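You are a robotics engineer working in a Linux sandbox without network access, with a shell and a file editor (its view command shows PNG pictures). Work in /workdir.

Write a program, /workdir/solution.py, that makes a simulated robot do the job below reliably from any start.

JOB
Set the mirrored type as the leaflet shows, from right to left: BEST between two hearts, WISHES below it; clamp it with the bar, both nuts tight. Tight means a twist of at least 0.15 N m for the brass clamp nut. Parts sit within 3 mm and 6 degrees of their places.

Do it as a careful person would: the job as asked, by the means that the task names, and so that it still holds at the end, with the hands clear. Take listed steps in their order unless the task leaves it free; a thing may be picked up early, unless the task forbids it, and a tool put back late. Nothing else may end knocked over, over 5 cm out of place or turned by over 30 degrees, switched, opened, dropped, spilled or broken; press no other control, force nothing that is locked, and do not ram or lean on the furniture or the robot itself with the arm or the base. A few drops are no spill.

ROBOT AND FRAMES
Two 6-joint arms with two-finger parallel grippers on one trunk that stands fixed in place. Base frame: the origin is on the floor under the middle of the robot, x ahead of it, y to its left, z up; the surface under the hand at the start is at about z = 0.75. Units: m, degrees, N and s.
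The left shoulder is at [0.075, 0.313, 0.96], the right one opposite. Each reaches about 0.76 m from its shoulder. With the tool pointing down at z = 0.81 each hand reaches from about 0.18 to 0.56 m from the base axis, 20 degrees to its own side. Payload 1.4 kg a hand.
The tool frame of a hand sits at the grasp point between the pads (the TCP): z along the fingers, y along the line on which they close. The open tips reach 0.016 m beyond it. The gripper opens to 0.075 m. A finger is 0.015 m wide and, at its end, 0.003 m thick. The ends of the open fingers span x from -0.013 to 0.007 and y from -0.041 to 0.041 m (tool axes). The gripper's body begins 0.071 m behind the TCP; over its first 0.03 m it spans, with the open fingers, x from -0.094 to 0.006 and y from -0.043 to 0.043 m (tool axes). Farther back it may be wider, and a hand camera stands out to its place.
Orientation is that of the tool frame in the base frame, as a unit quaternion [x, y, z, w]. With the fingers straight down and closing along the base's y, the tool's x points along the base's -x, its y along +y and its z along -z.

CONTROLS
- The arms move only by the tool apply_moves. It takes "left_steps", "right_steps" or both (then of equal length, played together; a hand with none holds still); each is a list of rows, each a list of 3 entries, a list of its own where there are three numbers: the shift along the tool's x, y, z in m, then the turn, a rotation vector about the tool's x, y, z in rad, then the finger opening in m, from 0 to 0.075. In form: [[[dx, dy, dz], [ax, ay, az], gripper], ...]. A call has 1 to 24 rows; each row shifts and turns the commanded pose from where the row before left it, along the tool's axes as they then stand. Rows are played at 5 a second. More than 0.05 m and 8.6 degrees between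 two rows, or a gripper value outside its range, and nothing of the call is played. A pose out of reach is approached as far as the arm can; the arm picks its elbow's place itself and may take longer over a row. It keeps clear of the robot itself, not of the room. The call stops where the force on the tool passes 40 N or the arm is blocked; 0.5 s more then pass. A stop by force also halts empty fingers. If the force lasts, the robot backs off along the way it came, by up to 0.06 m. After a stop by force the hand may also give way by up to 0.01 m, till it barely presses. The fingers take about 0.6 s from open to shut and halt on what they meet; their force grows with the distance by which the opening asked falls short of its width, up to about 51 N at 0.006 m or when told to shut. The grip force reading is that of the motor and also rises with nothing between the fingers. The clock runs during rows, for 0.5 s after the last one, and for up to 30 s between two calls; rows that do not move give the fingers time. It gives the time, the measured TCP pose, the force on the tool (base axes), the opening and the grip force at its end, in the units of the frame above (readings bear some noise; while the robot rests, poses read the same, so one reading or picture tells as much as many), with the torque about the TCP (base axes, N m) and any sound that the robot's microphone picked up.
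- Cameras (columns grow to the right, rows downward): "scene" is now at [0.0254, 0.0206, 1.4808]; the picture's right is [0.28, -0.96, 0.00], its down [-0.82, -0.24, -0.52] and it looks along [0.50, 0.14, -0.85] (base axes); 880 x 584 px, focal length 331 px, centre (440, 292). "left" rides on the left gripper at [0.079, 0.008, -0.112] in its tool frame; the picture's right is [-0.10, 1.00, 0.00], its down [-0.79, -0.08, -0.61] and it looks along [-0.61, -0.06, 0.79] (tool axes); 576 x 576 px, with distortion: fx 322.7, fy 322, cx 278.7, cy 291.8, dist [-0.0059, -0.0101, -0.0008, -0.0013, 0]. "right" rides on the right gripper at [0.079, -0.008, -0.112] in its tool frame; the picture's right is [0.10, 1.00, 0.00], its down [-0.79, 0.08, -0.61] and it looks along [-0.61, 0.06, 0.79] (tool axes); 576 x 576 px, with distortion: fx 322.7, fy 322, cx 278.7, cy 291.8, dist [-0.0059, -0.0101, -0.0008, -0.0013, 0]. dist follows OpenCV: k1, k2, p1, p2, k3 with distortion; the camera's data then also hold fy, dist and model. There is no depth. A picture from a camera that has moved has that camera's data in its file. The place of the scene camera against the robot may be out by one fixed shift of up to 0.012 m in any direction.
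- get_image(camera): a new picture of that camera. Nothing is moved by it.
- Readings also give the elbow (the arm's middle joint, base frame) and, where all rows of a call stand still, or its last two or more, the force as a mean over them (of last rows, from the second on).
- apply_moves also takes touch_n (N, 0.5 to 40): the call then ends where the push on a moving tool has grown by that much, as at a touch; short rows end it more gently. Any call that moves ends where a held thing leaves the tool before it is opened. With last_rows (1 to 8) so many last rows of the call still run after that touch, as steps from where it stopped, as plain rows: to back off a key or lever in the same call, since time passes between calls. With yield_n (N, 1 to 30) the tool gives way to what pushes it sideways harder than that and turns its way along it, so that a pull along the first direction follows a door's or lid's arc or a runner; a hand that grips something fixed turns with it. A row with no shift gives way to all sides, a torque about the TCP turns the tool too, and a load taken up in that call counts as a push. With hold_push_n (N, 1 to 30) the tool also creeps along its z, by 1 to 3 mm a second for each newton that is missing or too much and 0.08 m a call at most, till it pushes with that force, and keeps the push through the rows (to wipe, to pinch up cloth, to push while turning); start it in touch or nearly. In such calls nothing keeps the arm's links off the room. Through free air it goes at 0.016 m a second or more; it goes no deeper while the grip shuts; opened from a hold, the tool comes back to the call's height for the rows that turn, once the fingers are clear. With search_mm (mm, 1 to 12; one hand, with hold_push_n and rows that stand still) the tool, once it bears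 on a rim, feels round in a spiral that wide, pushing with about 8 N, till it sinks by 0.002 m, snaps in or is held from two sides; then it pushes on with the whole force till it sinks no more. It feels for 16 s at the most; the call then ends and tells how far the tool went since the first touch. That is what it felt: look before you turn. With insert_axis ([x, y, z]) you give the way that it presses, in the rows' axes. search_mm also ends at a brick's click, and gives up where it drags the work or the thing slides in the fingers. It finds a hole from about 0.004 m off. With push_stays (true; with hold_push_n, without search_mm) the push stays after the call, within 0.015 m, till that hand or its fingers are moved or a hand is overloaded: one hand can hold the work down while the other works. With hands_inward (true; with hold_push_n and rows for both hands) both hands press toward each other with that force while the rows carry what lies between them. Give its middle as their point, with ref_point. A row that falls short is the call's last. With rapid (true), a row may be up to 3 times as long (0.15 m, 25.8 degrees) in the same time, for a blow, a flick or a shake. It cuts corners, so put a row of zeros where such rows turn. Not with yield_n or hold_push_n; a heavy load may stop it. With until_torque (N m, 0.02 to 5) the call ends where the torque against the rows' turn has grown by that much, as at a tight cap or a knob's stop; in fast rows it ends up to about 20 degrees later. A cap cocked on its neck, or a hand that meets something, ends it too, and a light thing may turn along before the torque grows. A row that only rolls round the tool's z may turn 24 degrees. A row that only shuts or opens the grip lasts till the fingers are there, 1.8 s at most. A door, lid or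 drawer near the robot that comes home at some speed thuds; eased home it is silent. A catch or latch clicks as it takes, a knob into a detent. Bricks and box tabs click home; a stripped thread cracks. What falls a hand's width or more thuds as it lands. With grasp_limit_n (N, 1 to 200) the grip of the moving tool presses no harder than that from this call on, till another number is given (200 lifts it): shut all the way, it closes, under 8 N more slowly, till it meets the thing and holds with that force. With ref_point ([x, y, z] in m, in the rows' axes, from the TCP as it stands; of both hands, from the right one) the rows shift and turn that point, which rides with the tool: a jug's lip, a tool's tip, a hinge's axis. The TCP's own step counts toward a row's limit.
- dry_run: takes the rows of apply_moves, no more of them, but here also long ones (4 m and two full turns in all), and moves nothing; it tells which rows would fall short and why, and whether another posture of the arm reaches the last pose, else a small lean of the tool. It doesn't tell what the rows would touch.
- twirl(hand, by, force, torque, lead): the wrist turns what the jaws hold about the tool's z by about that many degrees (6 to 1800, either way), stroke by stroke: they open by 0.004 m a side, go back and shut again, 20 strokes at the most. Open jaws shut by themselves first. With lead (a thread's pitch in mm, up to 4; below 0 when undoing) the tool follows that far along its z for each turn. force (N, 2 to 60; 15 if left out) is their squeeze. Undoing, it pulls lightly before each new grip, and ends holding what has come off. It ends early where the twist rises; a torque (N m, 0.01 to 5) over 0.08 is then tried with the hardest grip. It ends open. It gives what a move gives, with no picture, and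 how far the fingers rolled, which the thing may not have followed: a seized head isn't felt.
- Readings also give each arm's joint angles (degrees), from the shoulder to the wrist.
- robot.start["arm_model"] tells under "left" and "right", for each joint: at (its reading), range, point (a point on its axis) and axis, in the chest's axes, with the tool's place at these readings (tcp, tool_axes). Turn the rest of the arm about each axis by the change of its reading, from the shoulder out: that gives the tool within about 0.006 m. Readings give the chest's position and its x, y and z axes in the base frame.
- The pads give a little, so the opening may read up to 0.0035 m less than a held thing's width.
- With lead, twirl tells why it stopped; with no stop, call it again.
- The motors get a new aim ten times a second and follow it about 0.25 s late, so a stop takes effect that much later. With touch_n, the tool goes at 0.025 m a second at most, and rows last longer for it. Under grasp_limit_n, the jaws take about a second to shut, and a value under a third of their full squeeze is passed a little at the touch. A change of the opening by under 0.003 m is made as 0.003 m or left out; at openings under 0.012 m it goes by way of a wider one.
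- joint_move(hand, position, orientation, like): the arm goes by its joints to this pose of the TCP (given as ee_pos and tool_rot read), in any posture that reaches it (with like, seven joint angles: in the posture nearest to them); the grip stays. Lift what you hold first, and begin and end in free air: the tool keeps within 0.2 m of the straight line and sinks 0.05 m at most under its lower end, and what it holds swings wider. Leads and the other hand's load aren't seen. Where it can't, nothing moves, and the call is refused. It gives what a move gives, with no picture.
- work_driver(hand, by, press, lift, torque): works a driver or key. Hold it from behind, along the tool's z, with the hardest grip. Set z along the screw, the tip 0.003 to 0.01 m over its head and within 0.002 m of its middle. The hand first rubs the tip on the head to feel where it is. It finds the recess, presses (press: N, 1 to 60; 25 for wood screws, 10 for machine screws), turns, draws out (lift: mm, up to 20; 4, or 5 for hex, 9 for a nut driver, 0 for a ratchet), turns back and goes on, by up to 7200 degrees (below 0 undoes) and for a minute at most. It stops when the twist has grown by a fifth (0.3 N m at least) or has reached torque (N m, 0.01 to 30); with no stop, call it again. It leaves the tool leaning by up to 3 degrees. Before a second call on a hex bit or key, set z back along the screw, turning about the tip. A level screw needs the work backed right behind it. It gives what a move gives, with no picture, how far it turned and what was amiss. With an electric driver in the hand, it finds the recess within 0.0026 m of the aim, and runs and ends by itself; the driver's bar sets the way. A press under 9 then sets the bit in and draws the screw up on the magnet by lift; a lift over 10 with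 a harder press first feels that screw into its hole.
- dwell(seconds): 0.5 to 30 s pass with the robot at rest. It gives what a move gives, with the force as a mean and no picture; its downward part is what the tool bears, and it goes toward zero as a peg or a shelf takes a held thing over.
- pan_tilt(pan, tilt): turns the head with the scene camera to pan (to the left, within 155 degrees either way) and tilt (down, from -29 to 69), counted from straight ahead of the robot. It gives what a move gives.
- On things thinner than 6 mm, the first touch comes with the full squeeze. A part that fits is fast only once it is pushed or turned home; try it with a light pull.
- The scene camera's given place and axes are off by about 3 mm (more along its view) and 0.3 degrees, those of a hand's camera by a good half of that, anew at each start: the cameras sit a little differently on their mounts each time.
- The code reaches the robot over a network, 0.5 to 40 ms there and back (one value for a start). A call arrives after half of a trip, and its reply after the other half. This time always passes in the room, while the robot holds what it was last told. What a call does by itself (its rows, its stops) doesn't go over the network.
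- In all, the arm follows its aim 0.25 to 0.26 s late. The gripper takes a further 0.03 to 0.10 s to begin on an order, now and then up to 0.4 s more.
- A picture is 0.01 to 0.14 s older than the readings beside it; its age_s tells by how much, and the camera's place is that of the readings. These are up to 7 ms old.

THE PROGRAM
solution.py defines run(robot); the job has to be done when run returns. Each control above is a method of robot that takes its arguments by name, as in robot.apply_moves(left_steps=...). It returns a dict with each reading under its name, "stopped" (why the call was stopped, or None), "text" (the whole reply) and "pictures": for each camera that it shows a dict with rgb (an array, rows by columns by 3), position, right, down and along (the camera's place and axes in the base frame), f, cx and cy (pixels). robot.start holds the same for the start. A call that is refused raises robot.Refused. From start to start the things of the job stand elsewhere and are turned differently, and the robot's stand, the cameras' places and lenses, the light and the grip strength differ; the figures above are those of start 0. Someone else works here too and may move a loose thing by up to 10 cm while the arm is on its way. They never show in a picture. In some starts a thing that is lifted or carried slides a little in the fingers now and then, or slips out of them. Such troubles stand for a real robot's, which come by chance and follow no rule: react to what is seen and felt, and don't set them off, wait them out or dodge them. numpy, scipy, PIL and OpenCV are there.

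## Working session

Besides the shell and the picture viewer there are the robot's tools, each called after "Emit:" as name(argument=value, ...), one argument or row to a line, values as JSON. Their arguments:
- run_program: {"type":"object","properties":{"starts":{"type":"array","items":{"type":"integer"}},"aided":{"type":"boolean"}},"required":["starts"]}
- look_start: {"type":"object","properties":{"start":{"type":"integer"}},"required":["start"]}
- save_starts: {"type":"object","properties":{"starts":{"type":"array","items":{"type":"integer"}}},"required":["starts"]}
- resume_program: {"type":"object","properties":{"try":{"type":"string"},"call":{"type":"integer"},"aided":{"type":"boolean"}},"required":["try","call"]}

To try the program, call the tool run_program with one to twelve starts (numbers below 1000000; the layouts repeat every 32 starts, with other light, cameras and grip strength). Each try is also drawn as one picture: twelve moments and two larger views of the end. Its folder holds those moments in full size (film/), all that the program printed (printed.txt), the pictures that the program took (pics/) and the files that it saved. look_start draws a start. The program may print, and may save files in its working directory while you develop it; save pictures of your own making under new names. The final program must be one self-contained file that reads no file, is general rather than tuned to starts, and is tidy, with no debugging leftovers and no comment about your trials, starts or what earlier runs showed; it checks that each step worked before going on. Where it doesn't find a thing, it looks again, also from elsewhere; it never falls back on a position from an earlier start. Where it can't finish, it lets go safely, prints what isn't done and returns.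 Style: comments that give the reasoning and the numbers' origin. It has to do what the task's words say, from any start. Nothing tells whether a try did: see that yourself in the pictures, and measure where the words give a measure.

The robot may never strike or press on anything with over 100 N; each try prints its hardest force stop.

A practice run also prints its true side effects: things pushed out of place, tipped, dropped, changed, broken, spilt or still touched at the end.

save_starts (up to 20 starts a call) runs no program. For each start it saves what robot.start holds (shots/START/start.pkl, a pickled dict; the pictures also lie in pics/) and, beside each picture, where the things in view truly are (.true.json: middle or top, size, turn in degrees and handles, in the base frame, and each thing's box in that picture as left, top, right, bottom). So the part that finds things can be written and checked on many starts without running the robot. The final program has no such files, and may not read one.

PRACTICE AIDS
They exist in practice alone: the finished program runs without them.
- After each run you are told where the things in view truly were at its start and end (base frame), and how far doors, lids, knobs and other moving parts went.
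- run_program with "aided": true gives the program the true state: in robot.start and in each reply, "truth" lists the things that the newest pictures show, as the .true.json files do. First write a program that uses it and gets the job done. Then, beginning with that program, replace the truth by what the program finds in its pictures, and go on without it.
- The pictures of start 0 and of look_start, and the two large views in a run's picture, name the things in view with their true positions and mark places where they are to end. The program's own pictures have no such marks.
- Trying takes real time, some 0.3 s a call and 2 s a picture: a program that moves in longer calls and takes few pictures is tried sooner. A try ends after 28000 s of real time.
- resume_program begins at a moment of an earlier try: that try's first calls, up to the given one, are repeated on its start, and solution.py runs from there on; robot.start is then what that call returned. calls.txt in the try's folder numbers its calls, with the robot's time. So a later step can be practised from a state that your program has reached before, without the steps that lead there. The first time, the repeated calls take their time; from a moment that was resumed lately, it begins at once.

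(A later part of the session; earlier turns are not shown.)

```bash
cd /workdir && cat src/l_handle.py src/m_type.py src/n_bar.py
```

```text
# ---------------------------------------------------------------- taking and putting down

class Changed(Failure):
    """A part isn't where or what it was thought to be, so the plan is made anew."""


def check_place(view, part, reach=0.014):
    """Finds the part anew in a close view. Returns the support."""
    trace(view)
    moves = np.column_stack([square(reach, 1 * MM), np.zeros(len(square(reach, 1 * MM)))])
    poses = np.array([pose(about(EZ, turn) @ part.pose[:3, :3], part.pose[:3, 3]) for turn in range(-15, 16, 5)])
    scores = sweep([view], type(part), poses, moves) - 0.04 * np.linalg.norm(moves, axis=1) / reach
    starts = [part.pose] + [shifted(poses[k], moves[scores[k].argmax()]) for k in np.argsort(-scores.max(1))[:3]]
    trials = []
    for start in starts:
        trial = copy.copy(part)
        trial.pose = start
        # One view tells little about the range; the height is known better from what the part lies on.
        trials.append((refine(trial, [view], loose(3 - 2.2 * np.abs(start[2, :3]), 2 + 4 * np.abs(start[2, :3]))), trial))
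    merit, trial = max(trials, key=lambda t: t[0])
    if merit > 0.5:
        part.pose, part.glyph, part.evidence, part.merit = settled(trial), trial.glyph, trial.evidence, merit
    return merit


def descend(hand, T, gap=None, heights=(0.025, 0.012, 0.0)):
    for height in heights:
        hand.steer(lifted(T, height), gap)


def take(move, world, part):
    hand, before, glyph = move.hand, part.pose, part.glyph
    hand.travel(lifted(before @ move.grip, HOVER), world, min(OPEN, move.width + 0.035))
    merit = check_place(hand.look(), part)
    if merit < 0.5:
        raise Lost(part)
    T = part.pose @ move.grip
    if isinstance(part, Nut):      # keep the grip's heading, whatever the turn of the fitted frame
        spins = np.array([part.pose @ pose(about(EZ, turn)) for turn in range(0, 360, 3)])
        part.pose = spins[np.argmin([angle(spin, before) for spin in spins])]
        T = part.pose @ move.grip
    spare = world.clearance(np.array([T, lifted(T, 0.015)]), move.width + SLACK, [part]).min()
    if part.glyph != glyph or angle(before, part.pose) > 12 or hand.room(T) < 4 or spare < -1.5 * MM:
        raise Changed(f"the {part.name} lies otherwise than it seemed")
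    descend(hand, T, move.width + SLACK)
    reached = inv(part.pose) @ hand.pose
    hand.play([], 0.0)
    hand.play([], 0.0)
    if not -4 * MM < hand.opening - move.width < 1.5 * MM:
        let_go(hand, move.width)
        raise Changed(f"the fingers didn't close on the {part.name}")
    # The fingers centre the part and turn it square to them; the rest stays as it was reached.
    off = inv(move.grip) @ reached
    hand.grip = move.grip @ pose(rotation(rotvec(off[:3, :3]) * EY), off[:3, 3] * [1, 0, 1])
    hand.part, hand.width = part, move.width
    world.parts.remove(part)
    hand.go(lifted(hand.aim, HOVER), shift=0.02)
    check_held(hand, hand.look(), part.pose[2, :3])


class Lost(Failure):
    def __init__(self, part):
        super().__init__(f"the {part.name} is no longer where it was")
        self.part = part


def check_held(hand, view, known=np.zeros(3)):
    """Fits the grip to the view. known is a direction in the part's frame along which the grip is
    well known already, such as that of its height as it was taken."""
    part, grip = hand.part, hand.grip
    if not hand.holding:
        raise Failure(f"the {part.name} has slipped out of the {hand.name} hand")
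    view = copy.copy(view)
    view.free, view.nearness = np.ones_like(view.free), None
    view.free[385:] = 0
    trace(view)
    half = hand.width / MM / 2
    fingers = placed(grip, [box((-60, side * (half + 0.3), -60), (6.5, side * (half + 9), 16)) for side in (-1, 1)])
    shown = copy.copy(part)
    shown.edges = lambda eye: (lambda edges: edges[in_sight(edges[:, :3], eye, fingers)])(part.edges(eye))
    closing = np.abs(grip[:3, 1])
    expected = view.tool @ inv(grip)

    def fitted(start, mm, degrees):
        sigma = loose(np.minimum(mm - (mm - 0.7) * closing, mm - (mm - 0.5) * np.abs(known)), 0.5 + degrees * closing)
        shown.pose = fit_pose([view], shown.edges, start, sigma, (4, 3, 2, 2), prior=start)[0]
        return support(shown, [view]), shown.pose

    if isinstance(part, Bar):
        expected = slid([view], expected)
    merit, T = fitted(expected, 1.0 + 1.5 * np.linalg.norm(known), 2)
    if merit < 0.6:      # it has slid or turned between the fingers
        moves = square(0.010, 1 * MM) @ view.tool[:3, [0, 2]].T
        poses = np.array([expected @ pose(about(grip[:3, 1], turn)) for turn in range(-24, 25, 4)])
        scores = sweep([view], type(part), poses, moves) - 0.05 * np.linalg.norm(moves, axis=1) / 0.010
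        for k in np.argsort(-scores.max(1))[:4]:
            other = fitted(shifted(poses[k], moves[scores[k].argmax()]), 2.5, 3)
            if other[0] > merit + 0.1:
                merit, T = other
    hand.grip = inv(T) @ view.tool
    return merit


def let_go(hand, width, slack=SLACK):
    """Takes the load off the arm, opens and rises."""
    hand.go(hand.biased(hand.pose))
    hand.play([], width + slack)
    hand.part = None
    hand.go(lifted(hand.aim, HOVER), shift=0.015)


def set_aside(hand, world):
    """A move that puts what the hand holds down on the desk in any stance."""
    places, costs = stopovers(world, hand.part)
    tools = places @ hand.grip
    costs = costs + strain(hand, tools)
    near = np.flatnonzero(np.isfinite(costs))
    # Where the fingers stick out under the part, they come down on the desk before it does.
    for height in (3 * MM, 8 * MM) if len(near) else ():
        total = costs[near] + crowding(world, lifted(tools[near], height), hand.width + SLACK, hand.part)
        if np.isfinite(total.min()):
            return Move(total.min(), hand, hand.grip, hand.width, *places[[near[total.argmin()]] * 2])
    raise Failure(f"there is no place to put the {hand.part.name} down")


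def put_down(move, world):
    hand, part = move.hand, move.hand.part
    hand.travel(lifted(move.release @ hand.grip, HOVER), world)
    check_held(hand, hand.look())
    # The tool keeps its planned lean, as a part that has turned in the fingers lies no worse for it.
    T = pose((move.release @ move.grip)[:3, :3] @ hand.grip[:3, :3].T)
    T = resting(part, T[:3, :3], move.release[:3, 3], world.floor(move.release[:3, 3])) @ hand.grip
    descend(hand, T, heights=(0.025, 0.012, 0.003))
    hand.play([hand.bearing(T, T[:3, 3], -push * EZ) for push in (0, 1.5, 2.5)])
    part.pose = move.stopover
    world.parts.append(part)
    let_go(hand, move.width)
    hand.play([], min(OPEN, move.width + 0.035))
    if check_place(hand.look(), part) < 0.5:
        raise Lost(part)
# ---------------------------------------------------------------- setting the type
# A pocket is only 0.35 mm a side larger than a block's foot, less than the arm can be steered to. So
# the block comes down tilted, with one corner first and some millimetres inside the pocket. It is
# pushed into the pocket's corner, set upright and pressed home. That corner is the near left one:
# the block then leans away from those already set.

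SEAT = 9.5 * MM                                        # a set block's middle over the chase's top
CORNER = np.array([-FOOT_HALF, WIDTH_HALF, -15]) * MM


def seat(k):
    return pose(pos=POCKETS[k] + SEAT * EZ)


def cornered(k, inside, height, tilt, twist=0.0):
    """A block's pose in the chase's frame: its leading corner so many mm inside of its place and over
    the chase's top, with this share of the full tilt."""
    R = about(EZ, twist) @ about(EX, -9 * tilt) @ about(EY, -6 * tilt)
    corner = POCKETS[k] + CORNER * [1, 1, 0] + np.array([inside[0], -inside[1], height]) * MM
    return pose(R, corner - R @ CORNER)


def setting_costs(hands, world, part, k):
    """Of each grip for setting the block in pocket k; an I may go in either way round."""
    grips, options = GRIPS[Block], []
    for turn in (np.eye(4), HALF_TURN)[:1 + (part.glyph in ("I", None))]:
        costs = grip_costs(hands, world, part, world.chase @ seat(k) @ turn, slack=6 * MM)
        tilted = world.chase @ cornered(k, (3, 3), 0, 1) @ turn @ grips.tools
        options.append(costs + 0.5 * np.array([strain(hand, tilted) for hand in hands]) + 0.6 * obliqueness(hands[0], tilted) ** 4)
    costs = np.min(options, 0)
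    costs[:, np.abs(grips.tools[:, 0, 0, 0, 1]) < 0.5] = np.inf      # only across the body is there room for the fingers
    return costs


def see_chase(view, world, hand):
    """The chase's pose as this view shows it, with the blocks that are set."""
    filled = [part.pocket for part in world.parts if isinstance(part, Block) and part.home]
    bodies = [one for k in filled for one in placed(seat(k), Block.shape)]
    bare = chase_edges(2.5 * MM, filled)

    def edges(eye):
        found = [bare(eye)]
        for k in filled:
            block = Block(None)
            block.glyph = TEXT[k]
            own = block.edges(eye - seat(k)[:3, 3])
            found.append(own[own[:, 2] > 0] + np.append(seat(k)[:3, 3], np.zeros(4)))
        found = np.concatenate(found)
        return found[in_sight(found[:, :3], eye, bodies)] if bodies else found

    hidden = world.studs + [one for part in world.parts if not (part.home and isinstance(part, Block)) for one in part.boxes]
    if hand.part is not None:
        hidden += placed(view.tool @ inv(hand.grip), hand.part.shape)
    T, share, count = fit_pose([view.without(hidden)], edges, world.seen, loose((2.5, 2.5, 1.5), 0.4), (6, 4, 3, 2, 2))
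    if share > 0.5 and count > 40:
        world.seen = T
    dbg('   chase', (T - world.chase)[:3, 3] * 1000, '%.2f' % share, count)
    return world.seen


def set_block(hand, world, k):
    part = hand.part
    if part.glyph == "I":
        costs = [strain(hand, (world.chase @ cornered(k, (3, 3), 0, 1) @ turn @ hand.grip)[None])[0] for turn in (np.eye(4), HALF_TURN)]
        hand.grip = HALF_TURN @ hand.grip if costs[1] < costs[0] else hand.grip
    chase = world.seen

    def tool(*where):
        return chase @ cornered(k, *where) @ hand.grip

    def pressing(force, *where):
        block = chase @ cornered(k, *where)
        point = apply(block, CORNER * ([1, 1, 1] if where[2] else [0, 0, 1]))
        return hand.bearing(block @ hand.grip, point, chase[:3, :3] @ force)

    hand.travel(tool((2, 0), 32, 1), world)
    for aside in ((0, 0), (0, 0), (0, -2), (0, 2), (2, 0), (-1.5, 0)):
        view = hand.look()
        merit = check_held(hand, view)
        chase = see_chase(view, world, hand)
        inside = np.add((3, 3), aside)
        # It passes the top of its neighbour, 24 mm high, without coming closer to it.
        for where in (((3, 0), 24, 1), ((3, 1), 13, 1), (inside, 4, 1)):
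            hand.steer(tool(*where))
        dbg('   hover', '%.2f' % merit, (inv(tool(inside, 4, 1)) @ hand.pose)[:3, 3] * 1000)
        hand.play([pressing((0, 0, -push), inside, height, 1) for height, push in ((1, 0), (-2, 0.5), (-3, 1.5), (-3, 2))])
        note(hand, 'land', chase, k)
        hand.play([pressing(force, where, -3, 1) for force, where in (
            ((0, 3, -1.5), (2, 2)), ((-1, 6, -1.5), (2, 0)), ((-4, 5, -1.5), (1, 0)), ((-6, 2, -1.5), (0, 0)), ((-5, 4, -2), (0, 0)), ((-4, 4, -2), (0, 0)))])
        note(hand, 'corner', chase, k)
        hand.play([pressing(force, (0, 0), height, tilt, twist) for force, height, tilt, twist in (
            ((-3, 3, -3), -4, 0.7, 0), ((-3, 3, -3), -4, 0.4, 0), ((-2, 2, -4), -5, 0.15, 0), ((-1, 1, -6), -6, 0, 0),
            ((0, 0, -8), -6, 0, 2), ((0, 0, -8), -6, 0, -2), ((0, 0, -10), -6, 0, 0), ((0, 0, -10), -6, 0, 0), ((0, 0, -3), -6, 0, 0), ((0, 0, -3), -6, 0, 0), ((0, 0, -3), -6, 0, 0))])
        note(hand, 'press', chase, k)
        view = hand.look()
        check_held(hand, view)
        chase = see_chase(view, world, hand)
        off = (inv(chase @ seat(k)) @ view.tool @ inv(hand.grip))[:3, 3] / MM
        sight = unit(apply(inv(chase @ seat(k)), view.camera[:3, 3]))
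        across = np.linalg.norm(off - (off @ sight) * sight)
        dbg('   verdict', off, '%.1f' % across)
        if off[2] < 3.5 and across < 2.0:
            break
        hand.go(hand.biased(tool((2, 0), 20, 0.5)), shift=0.01)
    else:
        raise Failure(f"the {part.name} didn't go into its pocket")
    part.pose, part.pocket, part.home = world.chase @ seat(k), k, True
    world.parts.append(part)
    let_go(hand, hand.width, 6 * MM)
# ---------------------------------------------------------------- the bar
# It is held near one end. That end's hole goes over its stud first, whose tapered tip finds it from
# 1.7 mm off. As the bar is then levelled, the rows of type lead the other hole to its stud.

STUD_HEIGHT = (STUD_TOP_Z - CHASE_Z) / MM
NEAR_HOLE = np.array([0, STUD_Y / MM - BAR_GRIP, -4]) * MM
BAR_SEAT = 2                                           # mm; its underside lies on the blocks' feet


def spot_bar(view, world):
    """Where the head's camera may show the bar, a dark red strip: the pixels of its two ends."""
    outline = rectangle(11 * MM, 120 * MM, 0)
    edges = np.concatenate([edge_points(outline, kind, 10 * MM) for kind in (DARKER, REDDER)])
    guesses = [world.chase @ pose(about(EZ, yaw), [x, y, 0]) for x in (-0.14, -0.02, 0.1) for y in np.arange(-0.24, 0.25, 0.12)
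               for yaw in range(0, 180, 3)]
    T = search_picture(view, guesses, 26, lambda eye: edges)[0]
    return view.project(apply(T, [[0, 0.12, 0], [0, -0.12, 0]]))


def bar_between(a, b):
    along = unit(a - b)
    across = unit(np.cross(along, EZ))
    return pose(np.stack([across, along, np.cross(across, along)], 1), (a + b) / 2 + along * BAR_GRIP * MM)


def fit_bar(views, world, starts):
    """The bar that fits these close views best, with its support as its merit."""
    views = [view.without([one for part in world.parts for one in part.boxes if one[0][2, 3] > starts[0][2, 3]]) for view in views]
    for view in views:
        trace(view)
    bars = [Bar(T) for T in starts]
    for bar in bars:
        bar.pose = fit_pose(views, bar.edges, bar.pose, loose(8, 4), (10, 7, 5, 3, 2))[0]
    bar = max(bars, key=lambda bar: support(bar, views))
    bar.pose = slid(views, bar.pose, 40)
    bar.merit = refine(bar, views)
    # If it lies level, its height is known better from what it lies on: the rests, the board or the desk.
    ends = apply(bar.pose, [[0, 0, 0], OTHER_END[:3, 3]])
    for z in (CHASE_Z, BOARD_Z + 4 * MM, DESK_Z + 4 * MM):
        if np.abs(ends[:, 2] - z).max() < 4 * MM:
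            bar.pose = bar_between(*(ends * [1, 1, 0] + z * EZ))
            bar.merit = refine(bar, views, loose((3, 3, 0.1), (0.05, 0.05, 2)))
    return bar


def over_studs(side, height, tilt=0.0, aside=(0, 0), twist=0.0):
    """The bar's pose in the chase's frame: the nearer hole so many mm over the chase's top and beside
    the stud on this side, and the far end raised by tilt degrees."""
    R = about(EZ, twist + 90 * (1 - side)) @ about(EX, -tilt)
    return pose(R, np.array([aside[0], side * STUD_Y / MM + aside[1], height]) * MM - R @ NEAR_HOLE)


def laying_costs(hands, world, bar):
    """Of each grip for laying the bar; the fingers turn it square, however tipped they came."""
    seats = [world.chase @ over_studs(side, BAR_SEAT + 1) for side in (1, -1)]
    costs = np.min([grip_costs(hands, world, bar, T, 6 * MM) for T in seats], 0)
    costs += 1.5 * obliqueness(hands[0], seats[0] @ GRIPS[Bar].tools) ** 2
    return np.repeat(costs[..., ::len(Bar.tips)], len(Bar.tips), -1)


def lay_bar(hand, world):
    bar = hand.part
    side = min((1, -1), key=lambda s: strain(hand, (world.chase @ over_studs(s, BAR_SEAT) @ hand.grip)[None])[0])
    chase = world.seen

    def tool(*where):
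        return chase @ over_studs(side, *where) @ hand.grip

    def pressing(push, *where):
        return hand.bearing(tool(*where), apply(chase @ over_studs(side, *where), NEAR_HOLE), -push * EZ)

    def hole_height():
        return apply(inv(chase) @ hand.pose @ inv(hand.grip), NEAR_HOLE)[2] / MM

    def note_(tag):
        rel = inv(chase) @ hand.pose @ inv(hand.grip)
        dbg('   ' + tag, (apply(rel, NEAR_HOLE) - [0, side * STUD_Y, 0]) * 1000, (apply(rel @ OTHER_END, NEAR_HOLE) + [0, side * STUD_Y, 0]) * 1000, np.degrees(rotvec(over_studs(side, 0)[:3, :3].T @ rel[:3, :3])), hand.opening, truth(hand, 'bar'))

    hand.travel(tool(STUD_HEIGHT + 22, 8), world)
    for aside in ((0, 0), (0, 0), (0, -2), (0, 2), (1.5, 0), (-1.5, 0)):
        for height in (15, 9):
            hand.steer(tool(STUD_HEIGHT + height, 8, aside))
        view = hand.look()
        dbg('   held', check_held(hand, view))
        chase = see_chase(view, world, hand)
        hand.steer(tool(STUD_HEIGHT + 3, 8, aside))
        note_('hover')
        hand.play([pressing(push, height, 8, aside) for push, height in ((0, 22), (0, 20), (0.5, 18), (1, 17), (2, 16), (2, 16))])
        note_('land')
        if hole_height() < STUD_HEIGHT - 1.5:
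            hand.play([pressing(2, height, tilt) for height, tilt in ((14, 7), (12, 6), (10, 5), (8, 4), (6, 3), (4, 2), (2, 1), (2, 0), (2, 0))])
            note_('level')
            hand.play([pressing(4, 2, tilt, (0, 0), twist) for tilt, twist in ((-1, 1.5), (-1, -1.5), (-1, 0), (0, 0), (0, 0))])
            note_('press')
            if hole_height() < BAR_SEAT + 5:
                break
        hand.go(hand.biased(tool(STUD_HEIGHT + 22, 8)), shift=0.01)
    else:
        raise Failure("the bar didn't go over its stud")
    hand.look()
    bar.pose, bar.home = world.chase @ over_studs(side, BAR_SEAT), True
    world.parts.append(bar)
    let_go(hand, hand.width, 6 * MM)
    hand.look()
    dbg('   end', truth(hand, 'bar'))
```

```bash
cd /workdir && cat src/o_nuts.py src/y_job.py dev/devlog.py dev/x_main.py dev/build.py
```

```text
# ---------------------------------------------------------------- the nuts
# A hand that points straight down hardly reaches the studs, so it may lean, and it turns the nut in
# strokes round the stud's axis rather than round its own. Heights are those of a nut's middle.

NUT_START = STUD_HEIGHT + 5      # mm; it lies on the stud's tip
NUT_CAUGHT = 20.8                # the tip has centred it, and it lies on the thread's first turn
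NUT_SEAT = BAR_SEAT + 8 + 5      # it lies on the bar
PITCH = 1.0                      # mm a turn
NUT_WIDTH = 24 * MM
TIGHT = 0.28                     # N m as read; 0.15 are asked for, and friction adds 0.05 to 0.1
JAW_STEP = 15                    # degrees between a nut's jaws
FLIP = pose(about(EX, 180))


def on_stud(side, height, yaw=0.0, aside=(0, 0)):
    return pose(about(EZ, yaw), np.array([aside[0], side * STUD_Y / MM + aside[1], height]) * MM)


def strokes(costs):
    """From costs by hand and heading, those of clockwise strokes by length (1 to 10 steps), hand and first heading."""
    worst = np.maximum.accumulate([np.roll(costs, step, 1) for step in range(11)])[1:]
    return worst + (3.0 / np.arange(1, 11)).reshape(-1, *[1] * costs.ndim)


def arc(start, end):
    """The turns of a stroke's rows, the first being that of its beginning."""
    return np.linspace(start, end, int(abs(end - start) / 7.6) + 2)


def starting_costs(hands, world, nut, side):
    """Of each grip for putting the nut on the stud and giving it a first stroke, either face up."""
    options = []
    for flip in (np.eye(4), FLIP):
        T = world.chase @ on_stud(side, NUT_CAUGHT) @ flip
        costs = grip_costs(hands, world, nut, T) + 1.5 * obliqueness(hands[0], T @ GRIPS[Nut].tools) ** 2
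        options.append(strokes(costs).min((0, 2), keepdims=True)[0] + 0 * GRIPS[Nut].widths[:, None, None])
    return np.min(options, 0)


def start_nut(hand, world, side):
    """If the nut lands beside the stud's tip, the first stroke makes it wander till it drops over it."""
    nut = hand.part
    if hand.grip[2, 2] > 0:
        hand.grip = FLIP @ hand.grip
    tools = np.array([world.chase @ on_stud(side, NUT_CAUGHT, yaw) @ hand.grip for yaw in range(0, 360, JAW_STEP)])
    costs = strokes((strain(hand, tools) + crowding(world, tools, hand.width + SLACK, nut))[None])[:, 0]
    if not np.isfinite(costs.min()):
        raise Failure("there is no room to put the nut on")
    steps, first = np.unravel_index(costs.argmin(), costs.shape)
    first, length = first * JAW_STEP, (steps + 1) * JAW_STEP
    dbg('   first stroke', first, length, costs.min())
    chase = world.seen

    def tool(height, turn, aside=(0, 0)):
        return chase @ on_stud(side, height, first - turn, aside) @ hand.grip

    def pressing(push, *where):
        return hand.bearing(tool(*where), apply(chase, [0, side * STUD_Y, STUD_HEIGHT * MM]), -push * EZ)

    def caught():
        return (inv(chase) @ hand.pose @ inv(hand.grip))[2, 3] / MM < (NUT_START + NUT_CAUGHT) / 2

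    def note_(tag):
        rel = inv(chase) @ hand.pose @ inv(hand.grip)
        dbg('   ' + tag, (rel[:3, 3] - [0, side * STUD_Y, 0]) * 1000, rel[:3, 2], '%.1f' % heading(rel[:3, 0]), hand.opening, hand.reply[hand.name + '_ft_torque'], truth(hand, 'nut'), hand.reply.get('sound'))

    hand.travel(tool(NUT_START + 25, 0), world)
    for aside in ((0, 0), (0, 0), (2, 0), (-2, 0), (0, 2), (0, -2)):
        for height in (16, 9):
            hand.steer(tool(NUT_START + height, 0, aside))
        view = hand.look()
        dbg('   held', check_held(hand, view))
        chase = see_chase(view, world, hand)
        hand.steer(tool(NUT_START + 3, 0, aside))
        note_('hover')
        hand.play([pressing(push, NUT_START + height, 0, aside) for height, push in ((1, 0), (-1, 0), (-2, 1), (-3, 2), (-3, 2.5))])
        note_('land')
        early = caught()
        hand.play([pressing(2.5, NUT_START - 3, turn, aside) for turn in arc(0, length)[1:]])
        note_('forth')
        if caught():
            break
        hand.play(hand.line(hand.aim, hand.biased(tool(NUT_START + 20, length)), 0.01)
                  + [hand.joints(hand.biased(tool(NUT_START + 25, turn)))[0] for turn in arc(length, 0)[1:]])
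    else:
        raise Failure("the nut didn't go onto its stud")
    nut.side, nut.height, nut.home = side, NUT_CAUGHT - PITCH * length / (360 if early else 720), True
    nut.pose = world.chase @ on_stud(side, nut.height)
    world.parts.append(nut)
    let_go(hand, hand.width)
    hand.look()
    note_('free')


def choose_strokes(hands, world, nut):
    """The hand, its grip at a stroke's beginning, and the stroke's length in degrees."""
    costs = strokes(grip_costs(hands, world, nut, world.chase @ on_stud(nut.side, NUT_CAUGHT)))
    if not np.isfinite(costs.min()):
        raise Failure("there is no room to turn the nut")
    steps, h, j, k, v = np.unravel_index(costs.argmin(), costs.shape)
    return hands[h], GRIPS[Nut].tools[j, k, v], (steps + 1) * JAW_STEP


def nut_shows(view, world, nut):
    """The support for the nut being on its stud."""
    view = view.without([one for part in world.parts if isinstance(part, Block) for one in part.boxes])
    trace(view)
    trial = Nut(None)
    trial.fine = Nut.fine[Nut.fine[:, 6] == ANY]      # the stud fills its hole
    merits = []
    for height in (nut.height - 2, nut.height, nut.height + 2):
        trial.pose = fit_pose([view], trial.edges, world.seen @ on_stud(nut.side, height), loose((0.5, 0.5, 2), 0.3), (4, 3, 2))[0]
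        merits.append(support(trial, [view]))
    return max(merits)


def turn_nut(hand, world, nut, grip, length, down_to):
    """Turns the nut till it is tight or, by the count of its turns, down to that height. Returns
    the twist that it has withstood three times."""
    chase, gap, twists = world.seen, NUT_WIDTH + SLACK + 2 * MM, [0.0] * 3

    def tool(turn, lift=0.0):      # the fingertips stay 2.5 mm over the bar
        return chase @ on_stud(nut.side, max(nut.height, NUT_SEAT + 0.5) + lift, -turn) @ grip

    def at(turn, lift=0.0):
        return hand.joints(hand.biased(tool(turn, lift)))[0]

    def note_(tag):
        rel = inv(chase) @ hand.pose @ inv(grip)
        dbg('   ' + tag, '%.1f' % -heading(rel[:3, 0]), rel[:3, 3] * 1000 - [0, nut.side * 108, 0], 'dq6 %.2f' % np.degrees(hand.q - inverse(hand.name, hand.command)[0])[5], 'M', hand.reply[hand.name + '_ft_torque'][2], hand.reply[hand.name + '_gripper_force'], hand.opening, [t for t in truth(hand, 'clamp') if abs(t[0][1] - 108 * nut.side) < 9 or abs(t[0][1]) < 9] if tag[0] != 's' else '', hand.reply.get('sound'))

    hand.travel(tool(0, 30), world, gap)
    for lift in (18, 10):
        hand.steer(tool(0, lift))
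    for stroke in itertools.count():
        if stroke % 5 == 0:
            view = hand.look()
            chase = see_chase(view, world, hand)
            dbg('   shows %.2f' % nut_shows(view, world, nut))
            if stroke == 0 and nut_shows(view, world, nut) < 0.4:
                raise Lost(nut)
            hand.steer(tool(0, 4))
        end, turn, loaded = min(length, (nut.height - down_to) / PITCH * 360), 0.0, 0
        # The seat is soft: the twist builds up over half a turn. There it is read every few degrees, and the
        # grip is taken anew before the fingers, which slip at 0.3 to 0.5 N m, have rolled off the rim.
        free = nut.height - PITCH * end / 360 > NUT_SEAT + 0.3
        if not free:
            hand.steer(tool(0, 1))
        path = [at(0, 1), at(0), at(0), 0.0]
        while turn < end and loaded < 4 and sorted(twists)[-3] < TIGHT:
            turns = arc(turn, end if free else min(end, turn + (12 if max(twists[-3:]) > 0.17 else 30)))
            hand.play(path + [at(ahead) for ahead in turns[1:]])
            if not -4 * MM < hand.opening - NUT_WIDTH < 1.5 * MM:
                let_go(hand, NUT_WIDTH)
                raise Failure("the fingers didn't close on the nut")
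            path, turn = [], turns[-1]
            twists.append(hand.reply[hand.name + "_ft_torque"][2])
            loaded += twists[-1] > 0.17
            note_('stroke %d %.2f' % (stroke, nut.height - PITCH * turn / 360))
        nut.height -= PITCH * turn / 360
        if sorted(twists)[-3] >= TIGHT or nut.height < down_to + 0.05 or stroke > 30:
            break
        hand.steer(tool(0, 4), gap, by_way_of=[tool(back, 5) for back in arc(turn, 0)[:-1]])
    hand.play([gap] + hand.line(hand.aim, lifted(hand.aim, HOVER), 0.015))
    note_('end')
    return sorted(twists)[-3]
# ---------------------------------------------------------------- the job

class Job:
    def __init__(self, robot):
        self.robot, self.world = robot, None
        self.hands = [Hand(robot, name) for name in HANDS]
        self.busy = None

    def use(self, hand):
        """Only one arm is over the desk's middle at a time."""
        for other in self.hands:
            if other is not hand:
                other.park(self.world)
        if hand is not None and hand is not self.busy:
            hand.reply = max((one.reply for one in self.hands), key=lambda reply: reply["clock"])
            hand.resync()
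        self.busy = hand

    def prepare(self):
        for hand in self.hands:
            hand.play(hand.swing(hand.q, hand.joints(hand.parking)[0]))
            hand.parked = True
        self.world = World(find_chase(self.robot))
        for hand in self.hands:
            self.use(hand)
            calibrate(hand, self.world)

    def look_at(self, spots, most):
        """Views of these spots, each taken with the arm on its side."""
        views, middle = [], self.world.chase[1, 3] / 2
        self.world.unseen = placed(self.world.chase, [box((-250, -420, -50), (190, 420, 22))])
        try:
            for hand in sorted(self.hands, key=lambda h: h.parked):
                own = spots[(spots[:, 1] - middle) * hand.side >= 0]
                if len(own) > 0.2 * len(spots):
                    self.use(hand)
                    hand.tag = 'survey'
                    views += look_over(hand, self.world, own, most=most)
        finally:
            self.world.unseen = []
        return views

    def search(self, spots, most=12):
        found = discover(self.look_at(spots, most), self.world, spots)
        dbg('   found', [(p.name, '%.2f' % p.merit) for p in found])
        return found

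    def search_desk(self):
        spots = desk_grid(self.world.chase, (-0.23, 0.16), (-0.39, 0.39))
        x, y, _ = apply(inv(self.world.chase), spots).T
        return self.search(spots[((x < 0.11) | (y < 0.17)) & ((np.abs(x) > 0.06) | (np.abs(y) > 0.13))])

    def search_near(self, point):
        """Someone may have moved a thing by 10 cm, and a dropped one rolls about as far."""
        x, y, _ = apply(inv(self.world.chase), point)
        return self.search(desk_grid(self.world.chase, (max(x - 0.12, -0.24), min(x + 0.12, 0.17)), (y - 0.12, y + 0.12)), most=5)

    def search_bar(self):
        """The head's camera shows roughly where it is, and a hand's camera how it lies."""
        for pan, tilt in HEAD_AIMS:
            self.use(None)
            self.robot.pan_tilt(pan=pan, tilt=tilt)
            overview = View(self.robot.get_image(camera="scene")["pictures"]["scene"])
            ends = spot_bar(overview, self.world)
            # Each end may lie on the desk, on the board, on the rests or on the type.
            options = [[overview.on_plane(end, CHASE_Z + z * MM) for z in (0, -17, -8, 28)] for end in ends]
            bar = fit_bar(self.look_at(np.linspace(options[0][0], options[1][0], 9), 4), self.world,
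                          [bar_between(a, b) for a, b in itertools.product(*options)])
            dbg('   bar %.2f' % bar.merit, (inv(self.world.chase) @ bar.pose)[:3, 3] * 1000, bar.pose[:3, 1], bar.pose[:3, 2])
            if bar.merit > 0.5:
                self.world.parts.append(bar)
                return bar
        raise Failure("the bar was not found")

    def recover(self, failure):
        """Frees the busy hand and finds out where the part in question is now."""
        hand, where = self.busy, None
        if isinstance(failure, Lost):
            self.world.parts.remove(failure.part)
            where = failure.part.pose[:3, 3]
        elif hand.part is not None and not hand.holding:
            hand.part, where = None, hand.pose[:3, 3]
        if hand.pose[2, 3] < CHASE_Z + 0.06:
            hand.go(lifted(hand.aim, 0.03), shift=0.015)
        if hand.part is not None:
            put_down(set_aside(hand, self.world), self.world)
        if where is not None:
            hand.play([], 0.04)
            self.search_near(where)

    def attempt(self, step, tries):
        """Repeats a step till it reports that it is done."""
        failure = Failure("it took too many moves")
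        for _ in range(tries):
            try:
                if step():
                    return
            except Changed as changed:
                dbg('   changed:', changed)
                failure = changed
            except Failure as error:
                failure = error
                for _ in range(3):
                    dbg('   FAIL:', error)
                    try:
                        self.recover(error)
                        break
                    except Failure as again:
                        error = again
        raise failure

    def bring(self, parts, homing):
        """Makes the best next move with one of these parts. Returns the hand if it now holds the part
        ready to go home, or None after a stopover."""
        moves = [(plan(self.hands, self.world, part, homing(part)), part) for part in parts]
        move, part = min(moves, key=lambda m: m[0].cost + 10 * max(0.0, 0.65 - m[1].merit))
        if not np.isfinite(move.cost):
            raise Failure(f"there is no way to take the {part.name} home")
        C = self.world.chase
        dbg('##', part.name, move.hand.name, 'cost %.2f' % move.cost, 'at', ((inv(C) @ part.pose)[:3, 3] * 1000).round(), 'up', part.pose[2, :3], 'z', (part.pose @ move.grip)[2, :3], 'home' if move.stopover is None else ('stop', ((inv(C) @ move.stopover)[:2, 3] * 1000).round(), move.release[2, :3]), 't=%d' % max(h.reply['clock'] for h in self.hands))
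        self.use(move.hand)
        move.hand.tag = 'take'
        take(move, self.world, part)
        dbg('   took %.2f' % part.merit, (inv(move.hand.grip) @ move.grip)[:3, 3] * 1000, '%.1f' % angle(move.hand.grip, move.grip), move.hand.opening)
        if move.stopover is None:
            return move.hand
        move.hand.tag = 'put'
        put_down(move, self.world)
        dbg('   put', part.name, '%.2f' % part.merit, (part.pose - move.stopover)[:3, 3] * 1000, '%.1f' % angle(part.pose, move.stopover))
        return None

    def clamp(self):
        """One move toward having the bar on its studs."""
        bar = next(part for part in self.world.parts if isinstance(part, Bar))
        costs = []
        for _ in range(2):
            bar.pose = bar.pose @ OTHER_END
            costs.append((grip_costs(self.hands, self.world, bar, bar.pose) + laying_costs(self.hands, self.world, bar)).min())
        bar.pose = bar.pose @ OTHER_END if costs[0] < costs[1] else bar.pose
        hand = self.bring([bar], lambda part: laying_costs(self.hands, self.world, part))
        if hand is not None:
            hand.tag = 'bar'
            lay_bar(hand, self.world)
        return hand is not None

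    def fill(self, k):
        """One move toward having pocket k filled. Unread blocks are stood up till the wanted one shows."""
        blocks = [part for part in self.world.parts if isinstance(part, Block) and not part.home]
        parts = [part for part in blocks if part.glyph == TEXT[k]] or [part for part in blocks if part.glyph is None]
        if not parts:
            if not self.search_desk():
                raise Failure(f"no {TEXT[k]} block was found")
            return False
        hand = self.bring(parts, lambda part: setting_costs(self.hands, self.world, part, k))
        if hand is not None:
            hand.tag = 'set%d' % k
            set_block(hand, self.world, k)
            dbg('   SET', k, truth_of(hand, self.world.chase, k))
        return hand is not None

    def screw(self, side):
        nuts = [part for part in self.world.parts if isinstance(part, Nut) and not part.home]
        hand = self.bring(nuts, lambda part: starting_costs(self.hands, self.world, part, side))
        if hand is not None:
            hand.tag = 'nut'
            start_nut(hand, self.world, side)
        return hand is not None
import pickle, builtins
_LOG=[];_JOB=[]
_TXT=open('dev.txt','w',buffering=1)
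def dbg(*a):
    with np.printoptions(precision=2,suppress=True,linewidth=200): print(*a,file=_TXT)
_look=Hand.look
def _logged_look(self,*a,**k):
    v=_look(self,*a,**k)
    v.index=len(_LOG)
    rec=dict(hand=self.name,camera=v.camera.copy(),tool=v.tool.copy(),given=v.given,q=v.q,gap=self.opening,errors=self.errors.copy(),mount=self.mount,focal=v.focal,centre=v.centre,dist=v.dist,tag=getattr(self,'tag',''),clock=self.reply['clock'],truth=self.reply.get('truth'))
    if _JOB: rec['parts']=[(type(p).__name__,p.pose.copy(),p.glyph) for p in _JOB[0].world.parts]+([(type(self.part).__name__,v.tool@inv(self.grip),self.part.glyph)] if self.part is not None else [])
    if _JOB: rec['seen']=_JOB[0].world.seen
    rec['grip']=self.grip if self.part is not None else None;rec['width']=self.width
    _LOG.append(rec)
    rec['png']=cv2.imencode('.png',v.rgb[...,::-1],[cv2.IMWRITE_PNG_COMPRESSION,1])[1]
    with open('views.pkl','ab') as f: pickle.dump(rec,f)
    rec.pop('png')
    return v
Hand.look=_logged_look
import os
def dev_job(robot):
    job=Job(robot);H,C=dev_setup(robot,{h.name:h for h in job.hands});job.world=World(C);_JOB.append(job)
    return job
def dev_setup(robot,H=None):
    """calibration cached per start"""
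    key='/workdir/dev/cache/%s.pkl'%'_'.join('%.4f'%x for x in list(robot.start['pictures']['left']['position'])+list(robot.start['pictures']['scene']['position']))
    H=H or {n:Hand(robot,n) for n in HANDS}
    for h in H.values(): h.play(h.swing(h.q,h.joints(h.parking)[0]));h.parked=True
    if os.path.exists(key):
        C,st=pickle.load(open(key,'rb'))
        for n in HANDS: H[n].errors,H[n].samples=st[n];H[n].margin=TRAVEL_MARGIN
    else:
        C=find_chase(robot)
        for h in H.values(): h.tag='calib'; calibrate(h,World(C)); h.park(World(C)); h.tag=''; dbg(h.name,len(h.samples),np.degrees(h.errors[:6]),h.errors[6:9]*1000,np.degrees(h.errors[9:12]),h.errors[12:15]*1000)
        pickle.dump((C,{n:(H[n].errors,H[n].samples) for n in HANDS}),open('cache_'+os.path.basename(key),'wb'))
    pickle.dump(dict(C=C),open('C.pkl','wb'))
    return H,C
_play=Hand.play
def _logged_play(self,*a,**k):
    r=_play(self,*a,**k)
    with open('moves.pkl','ab') as f: pickle.dump(dict(hand=self.name,q=self.q,cmd=inverse(self.name,self.command)[0],F=self.reply[self.name+'_ft_force'],M=self.reply[self.name+'_ft_torque'],stopped=self.reply["stopped"],tag=getattr(self,'tag',''),clock=self.reply['clock'],gap=self.opening),f)
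    return r
Hand.play=_logged_play

def truth_of(hand,C,k):
    CH=np.array([(.455,.04),(.505,.04),(.505,-.01),(.505,-.11),(.505,.09),(.455,.09),(.555,-.06)])
    c=CH[np.argmin(np.linalg.norm(CH-C[:2,3],axis=1))]
    P=np.append(c,.780)+POCKETS[k]
    tr=hand.robot.get_image(camera=hand.name).get('truth') or []
    tr=[t for t in tr if 'block' in t['name'] and 'centre' in t and np.linalg.norm(np.array(t['centre'])-P)<.015]
    return [(t['name'].split()[-3],((np.array(t['centre'])-P)*1000).round().astype(int).tolist(),t['tilt'],t['yaw']) for t in tr]
def note(hand,tag,chase,k):
    rel=inv(chase)@hand.pose@inv(hand.grip)
    dbg('   '+tag.ljust(6),((apply(rel,CORNER)-POCKETS[k]-CORNER*[1,1,0])*1000).round(1),'rot',np.degrees(rotvec(rel[:3,:3])).round(1))

import types
def dev_resume_old(robot,run):
    """state at the end of a run without checkpoints"""
    R=[]
    with open(f'/workdir/runs/{run}/views.pkl','rb') as f:
        while True:
            try: r=pickle.load(f);r.pop('png');R.append(r)
            except EOFError: break
    st=pickle.load(open('/workdir/shots/%d/start.pkl'%(int(run.split('start')[1])%32),'rb'))
    job=Job(types.SimpleNamespace(start=st));job.robot=robot
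    C=pickle.load(open(f'/workdir/runs/{run}/C.pkl','rb'))['C'];W=job.world=World(C);W.seen=R[-1]['seen']
    pickle.dump(dict(C=C),open('C.pkl','wb'))
    for h in job.hands:
        h.robot=robot;h.reply=robot.start;h.errors=[r for r in R if r['hand']==h.name][-1]['errors'];h.margin=TRAVEL_MARGIN;h.resync();h.parked=True
    for kind,T,glyph in R[-1]['parts']:
        p=globals()[kind](T);p.glyph=glyph
        for k in range(12):
            if distance(T,C@seat(k))<.006: p.pose,p.home,p.pocket=C@seat(k),True,k
        W.parts.append(p)
    _JOB.append(job);return job
def which_start(robot,runs):
    for run in runs:
        last=None
        with open(f'/workdir/runs/{run}/moves.pkl','rb') as f:
            while True:
                try: last=pickle.load(f)
                except EOFError: break
        if abs(last['clock']-robot.start['clock'])<.3: return run
def truth(hand,word):
    C=_JOB[0].world.chase
    CH=np.array([(.455,.04),(.505,.04),(.505,-.01),(.505,-.11),(.505,.09),(.455,.09),(.555,-.06)])
    c=np.append(CH[np.argmin(np.linalg.norm(CH-C[:2,3],axis=1))],CHASE_Z)
    tr=hand.robot.get_image(camera=hand.name).get('truth') or []
    return [(((np.array(t['centre'])-c)*1000).round().astype(int).tolist(),t['tilt'],t['yaw']) for t in tr if word in t['name'] and 'centre' in t]

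def checkpoint(job,name):
    st=dict(hands=[{k:v for k,v in h.__dict__.items() if k not in('robot','blank','part','reply')}|dict(part=None if h.part is None else (type(h.part).__name__,h.part.__dict__)) for h in job.hands],
            parts=[(type(p).__name__,p.__dict__) for p in job.world.parts],C=job.world.chase,seen=job.world.seen,clock=max(h.reply['clock'] for h in job.hands),
            start={'pictures':{h.name:dict(rgb=h.blank.rgb,f=h.blank.focal[0],fy=h.blank.focal[1],cx=h.blank.centre[0]+.5,cy=h.blank.centre[1]+.5,dist=h.blank.dist,right=h.blank.given[:3,0],down=h.blank.given[:3,1],along=h.blank.given[:3,2],position=h.blank.given[:3,3]) for h in job.hands},
                   **{h.name+'_ee_pos':h.blank.tool[:3,3] for h in job.hands},**{h.name+'_tool_rot':Rotation.from_matrix(h.blank.tool[:3,:3]).as_quat() for h in job.hands}})
    pickle.dump(st,open('cp_%s.pkl'%name,'wb'));dbg('CHECKPOINT',name,'t=%.1f'%st['clock'])
def dev_restore(robot,force=None):
    import glob
    best=None
    for f in sorted(glob.glob('/workdir/runs/*/cp_*.pkl')):
        st=pickle.load(open(f,'rb'))
        if abs(st['clock']-robot.start['clock'])<.3 and all(np.linalg.norm(h['command'][:3,3]-robot.start[h['name']+'_ee_pos'])<.02 for h in st['hands']): best=st;dbg('restored',f)
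    st=pickle.load(open(force,'rb')) if force else best;job=Job(types.SimpleNamespace(start=st['start']));job.robot=robot
    def mk(kind,d):
        p=globals()[kind](None);p.__dict__.update(d);return p
    W=job.world=World(st['C']);W.seen=st['seen'];W.parts=[mk(*p) for p in st['parts']]
    pickle.dump(dict(C=st['C']),open('C.pkl','wb'))
    for h,d in zip(job.hands,st['hands']):
        h.__dict__.update(d);h.robot=robot;h.reply=robot.start;h.part=None if d['part'] is None else mk(*d['part'])
        if not h.parked: job.busy=h
    _JOB.append(job);return job
def run(robot):
    job=dev_job(robot);W=job.world
    W.behind+=placed(W.chase,[box((84,-122,-20),(108,122,8))])
    try:
        job.search_desk()
        for k in range(12): job.attempt(lambda: job.fill(k),14)
        for h in job.hands: h.park(W)
        dbg('DONE')
    except Failure as e: dbg('GAVE UP',e)
"""build.py [test.py]: joins src/*.py (and a test file that overrides run) into solution.py"""
import sys,glob
parts=[open(f).read().strip('\n') for f in sorted(glob.glob('/workdir/src/*.py'))]
for f in sys.argv[1:]: parts.append(open(f).read().strip('\n'))
src='\n\n\n'.join(parts)+'\n'
compile(src,'solution.py','exec')
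open('/workdir/solution.py','w').write(src)
```

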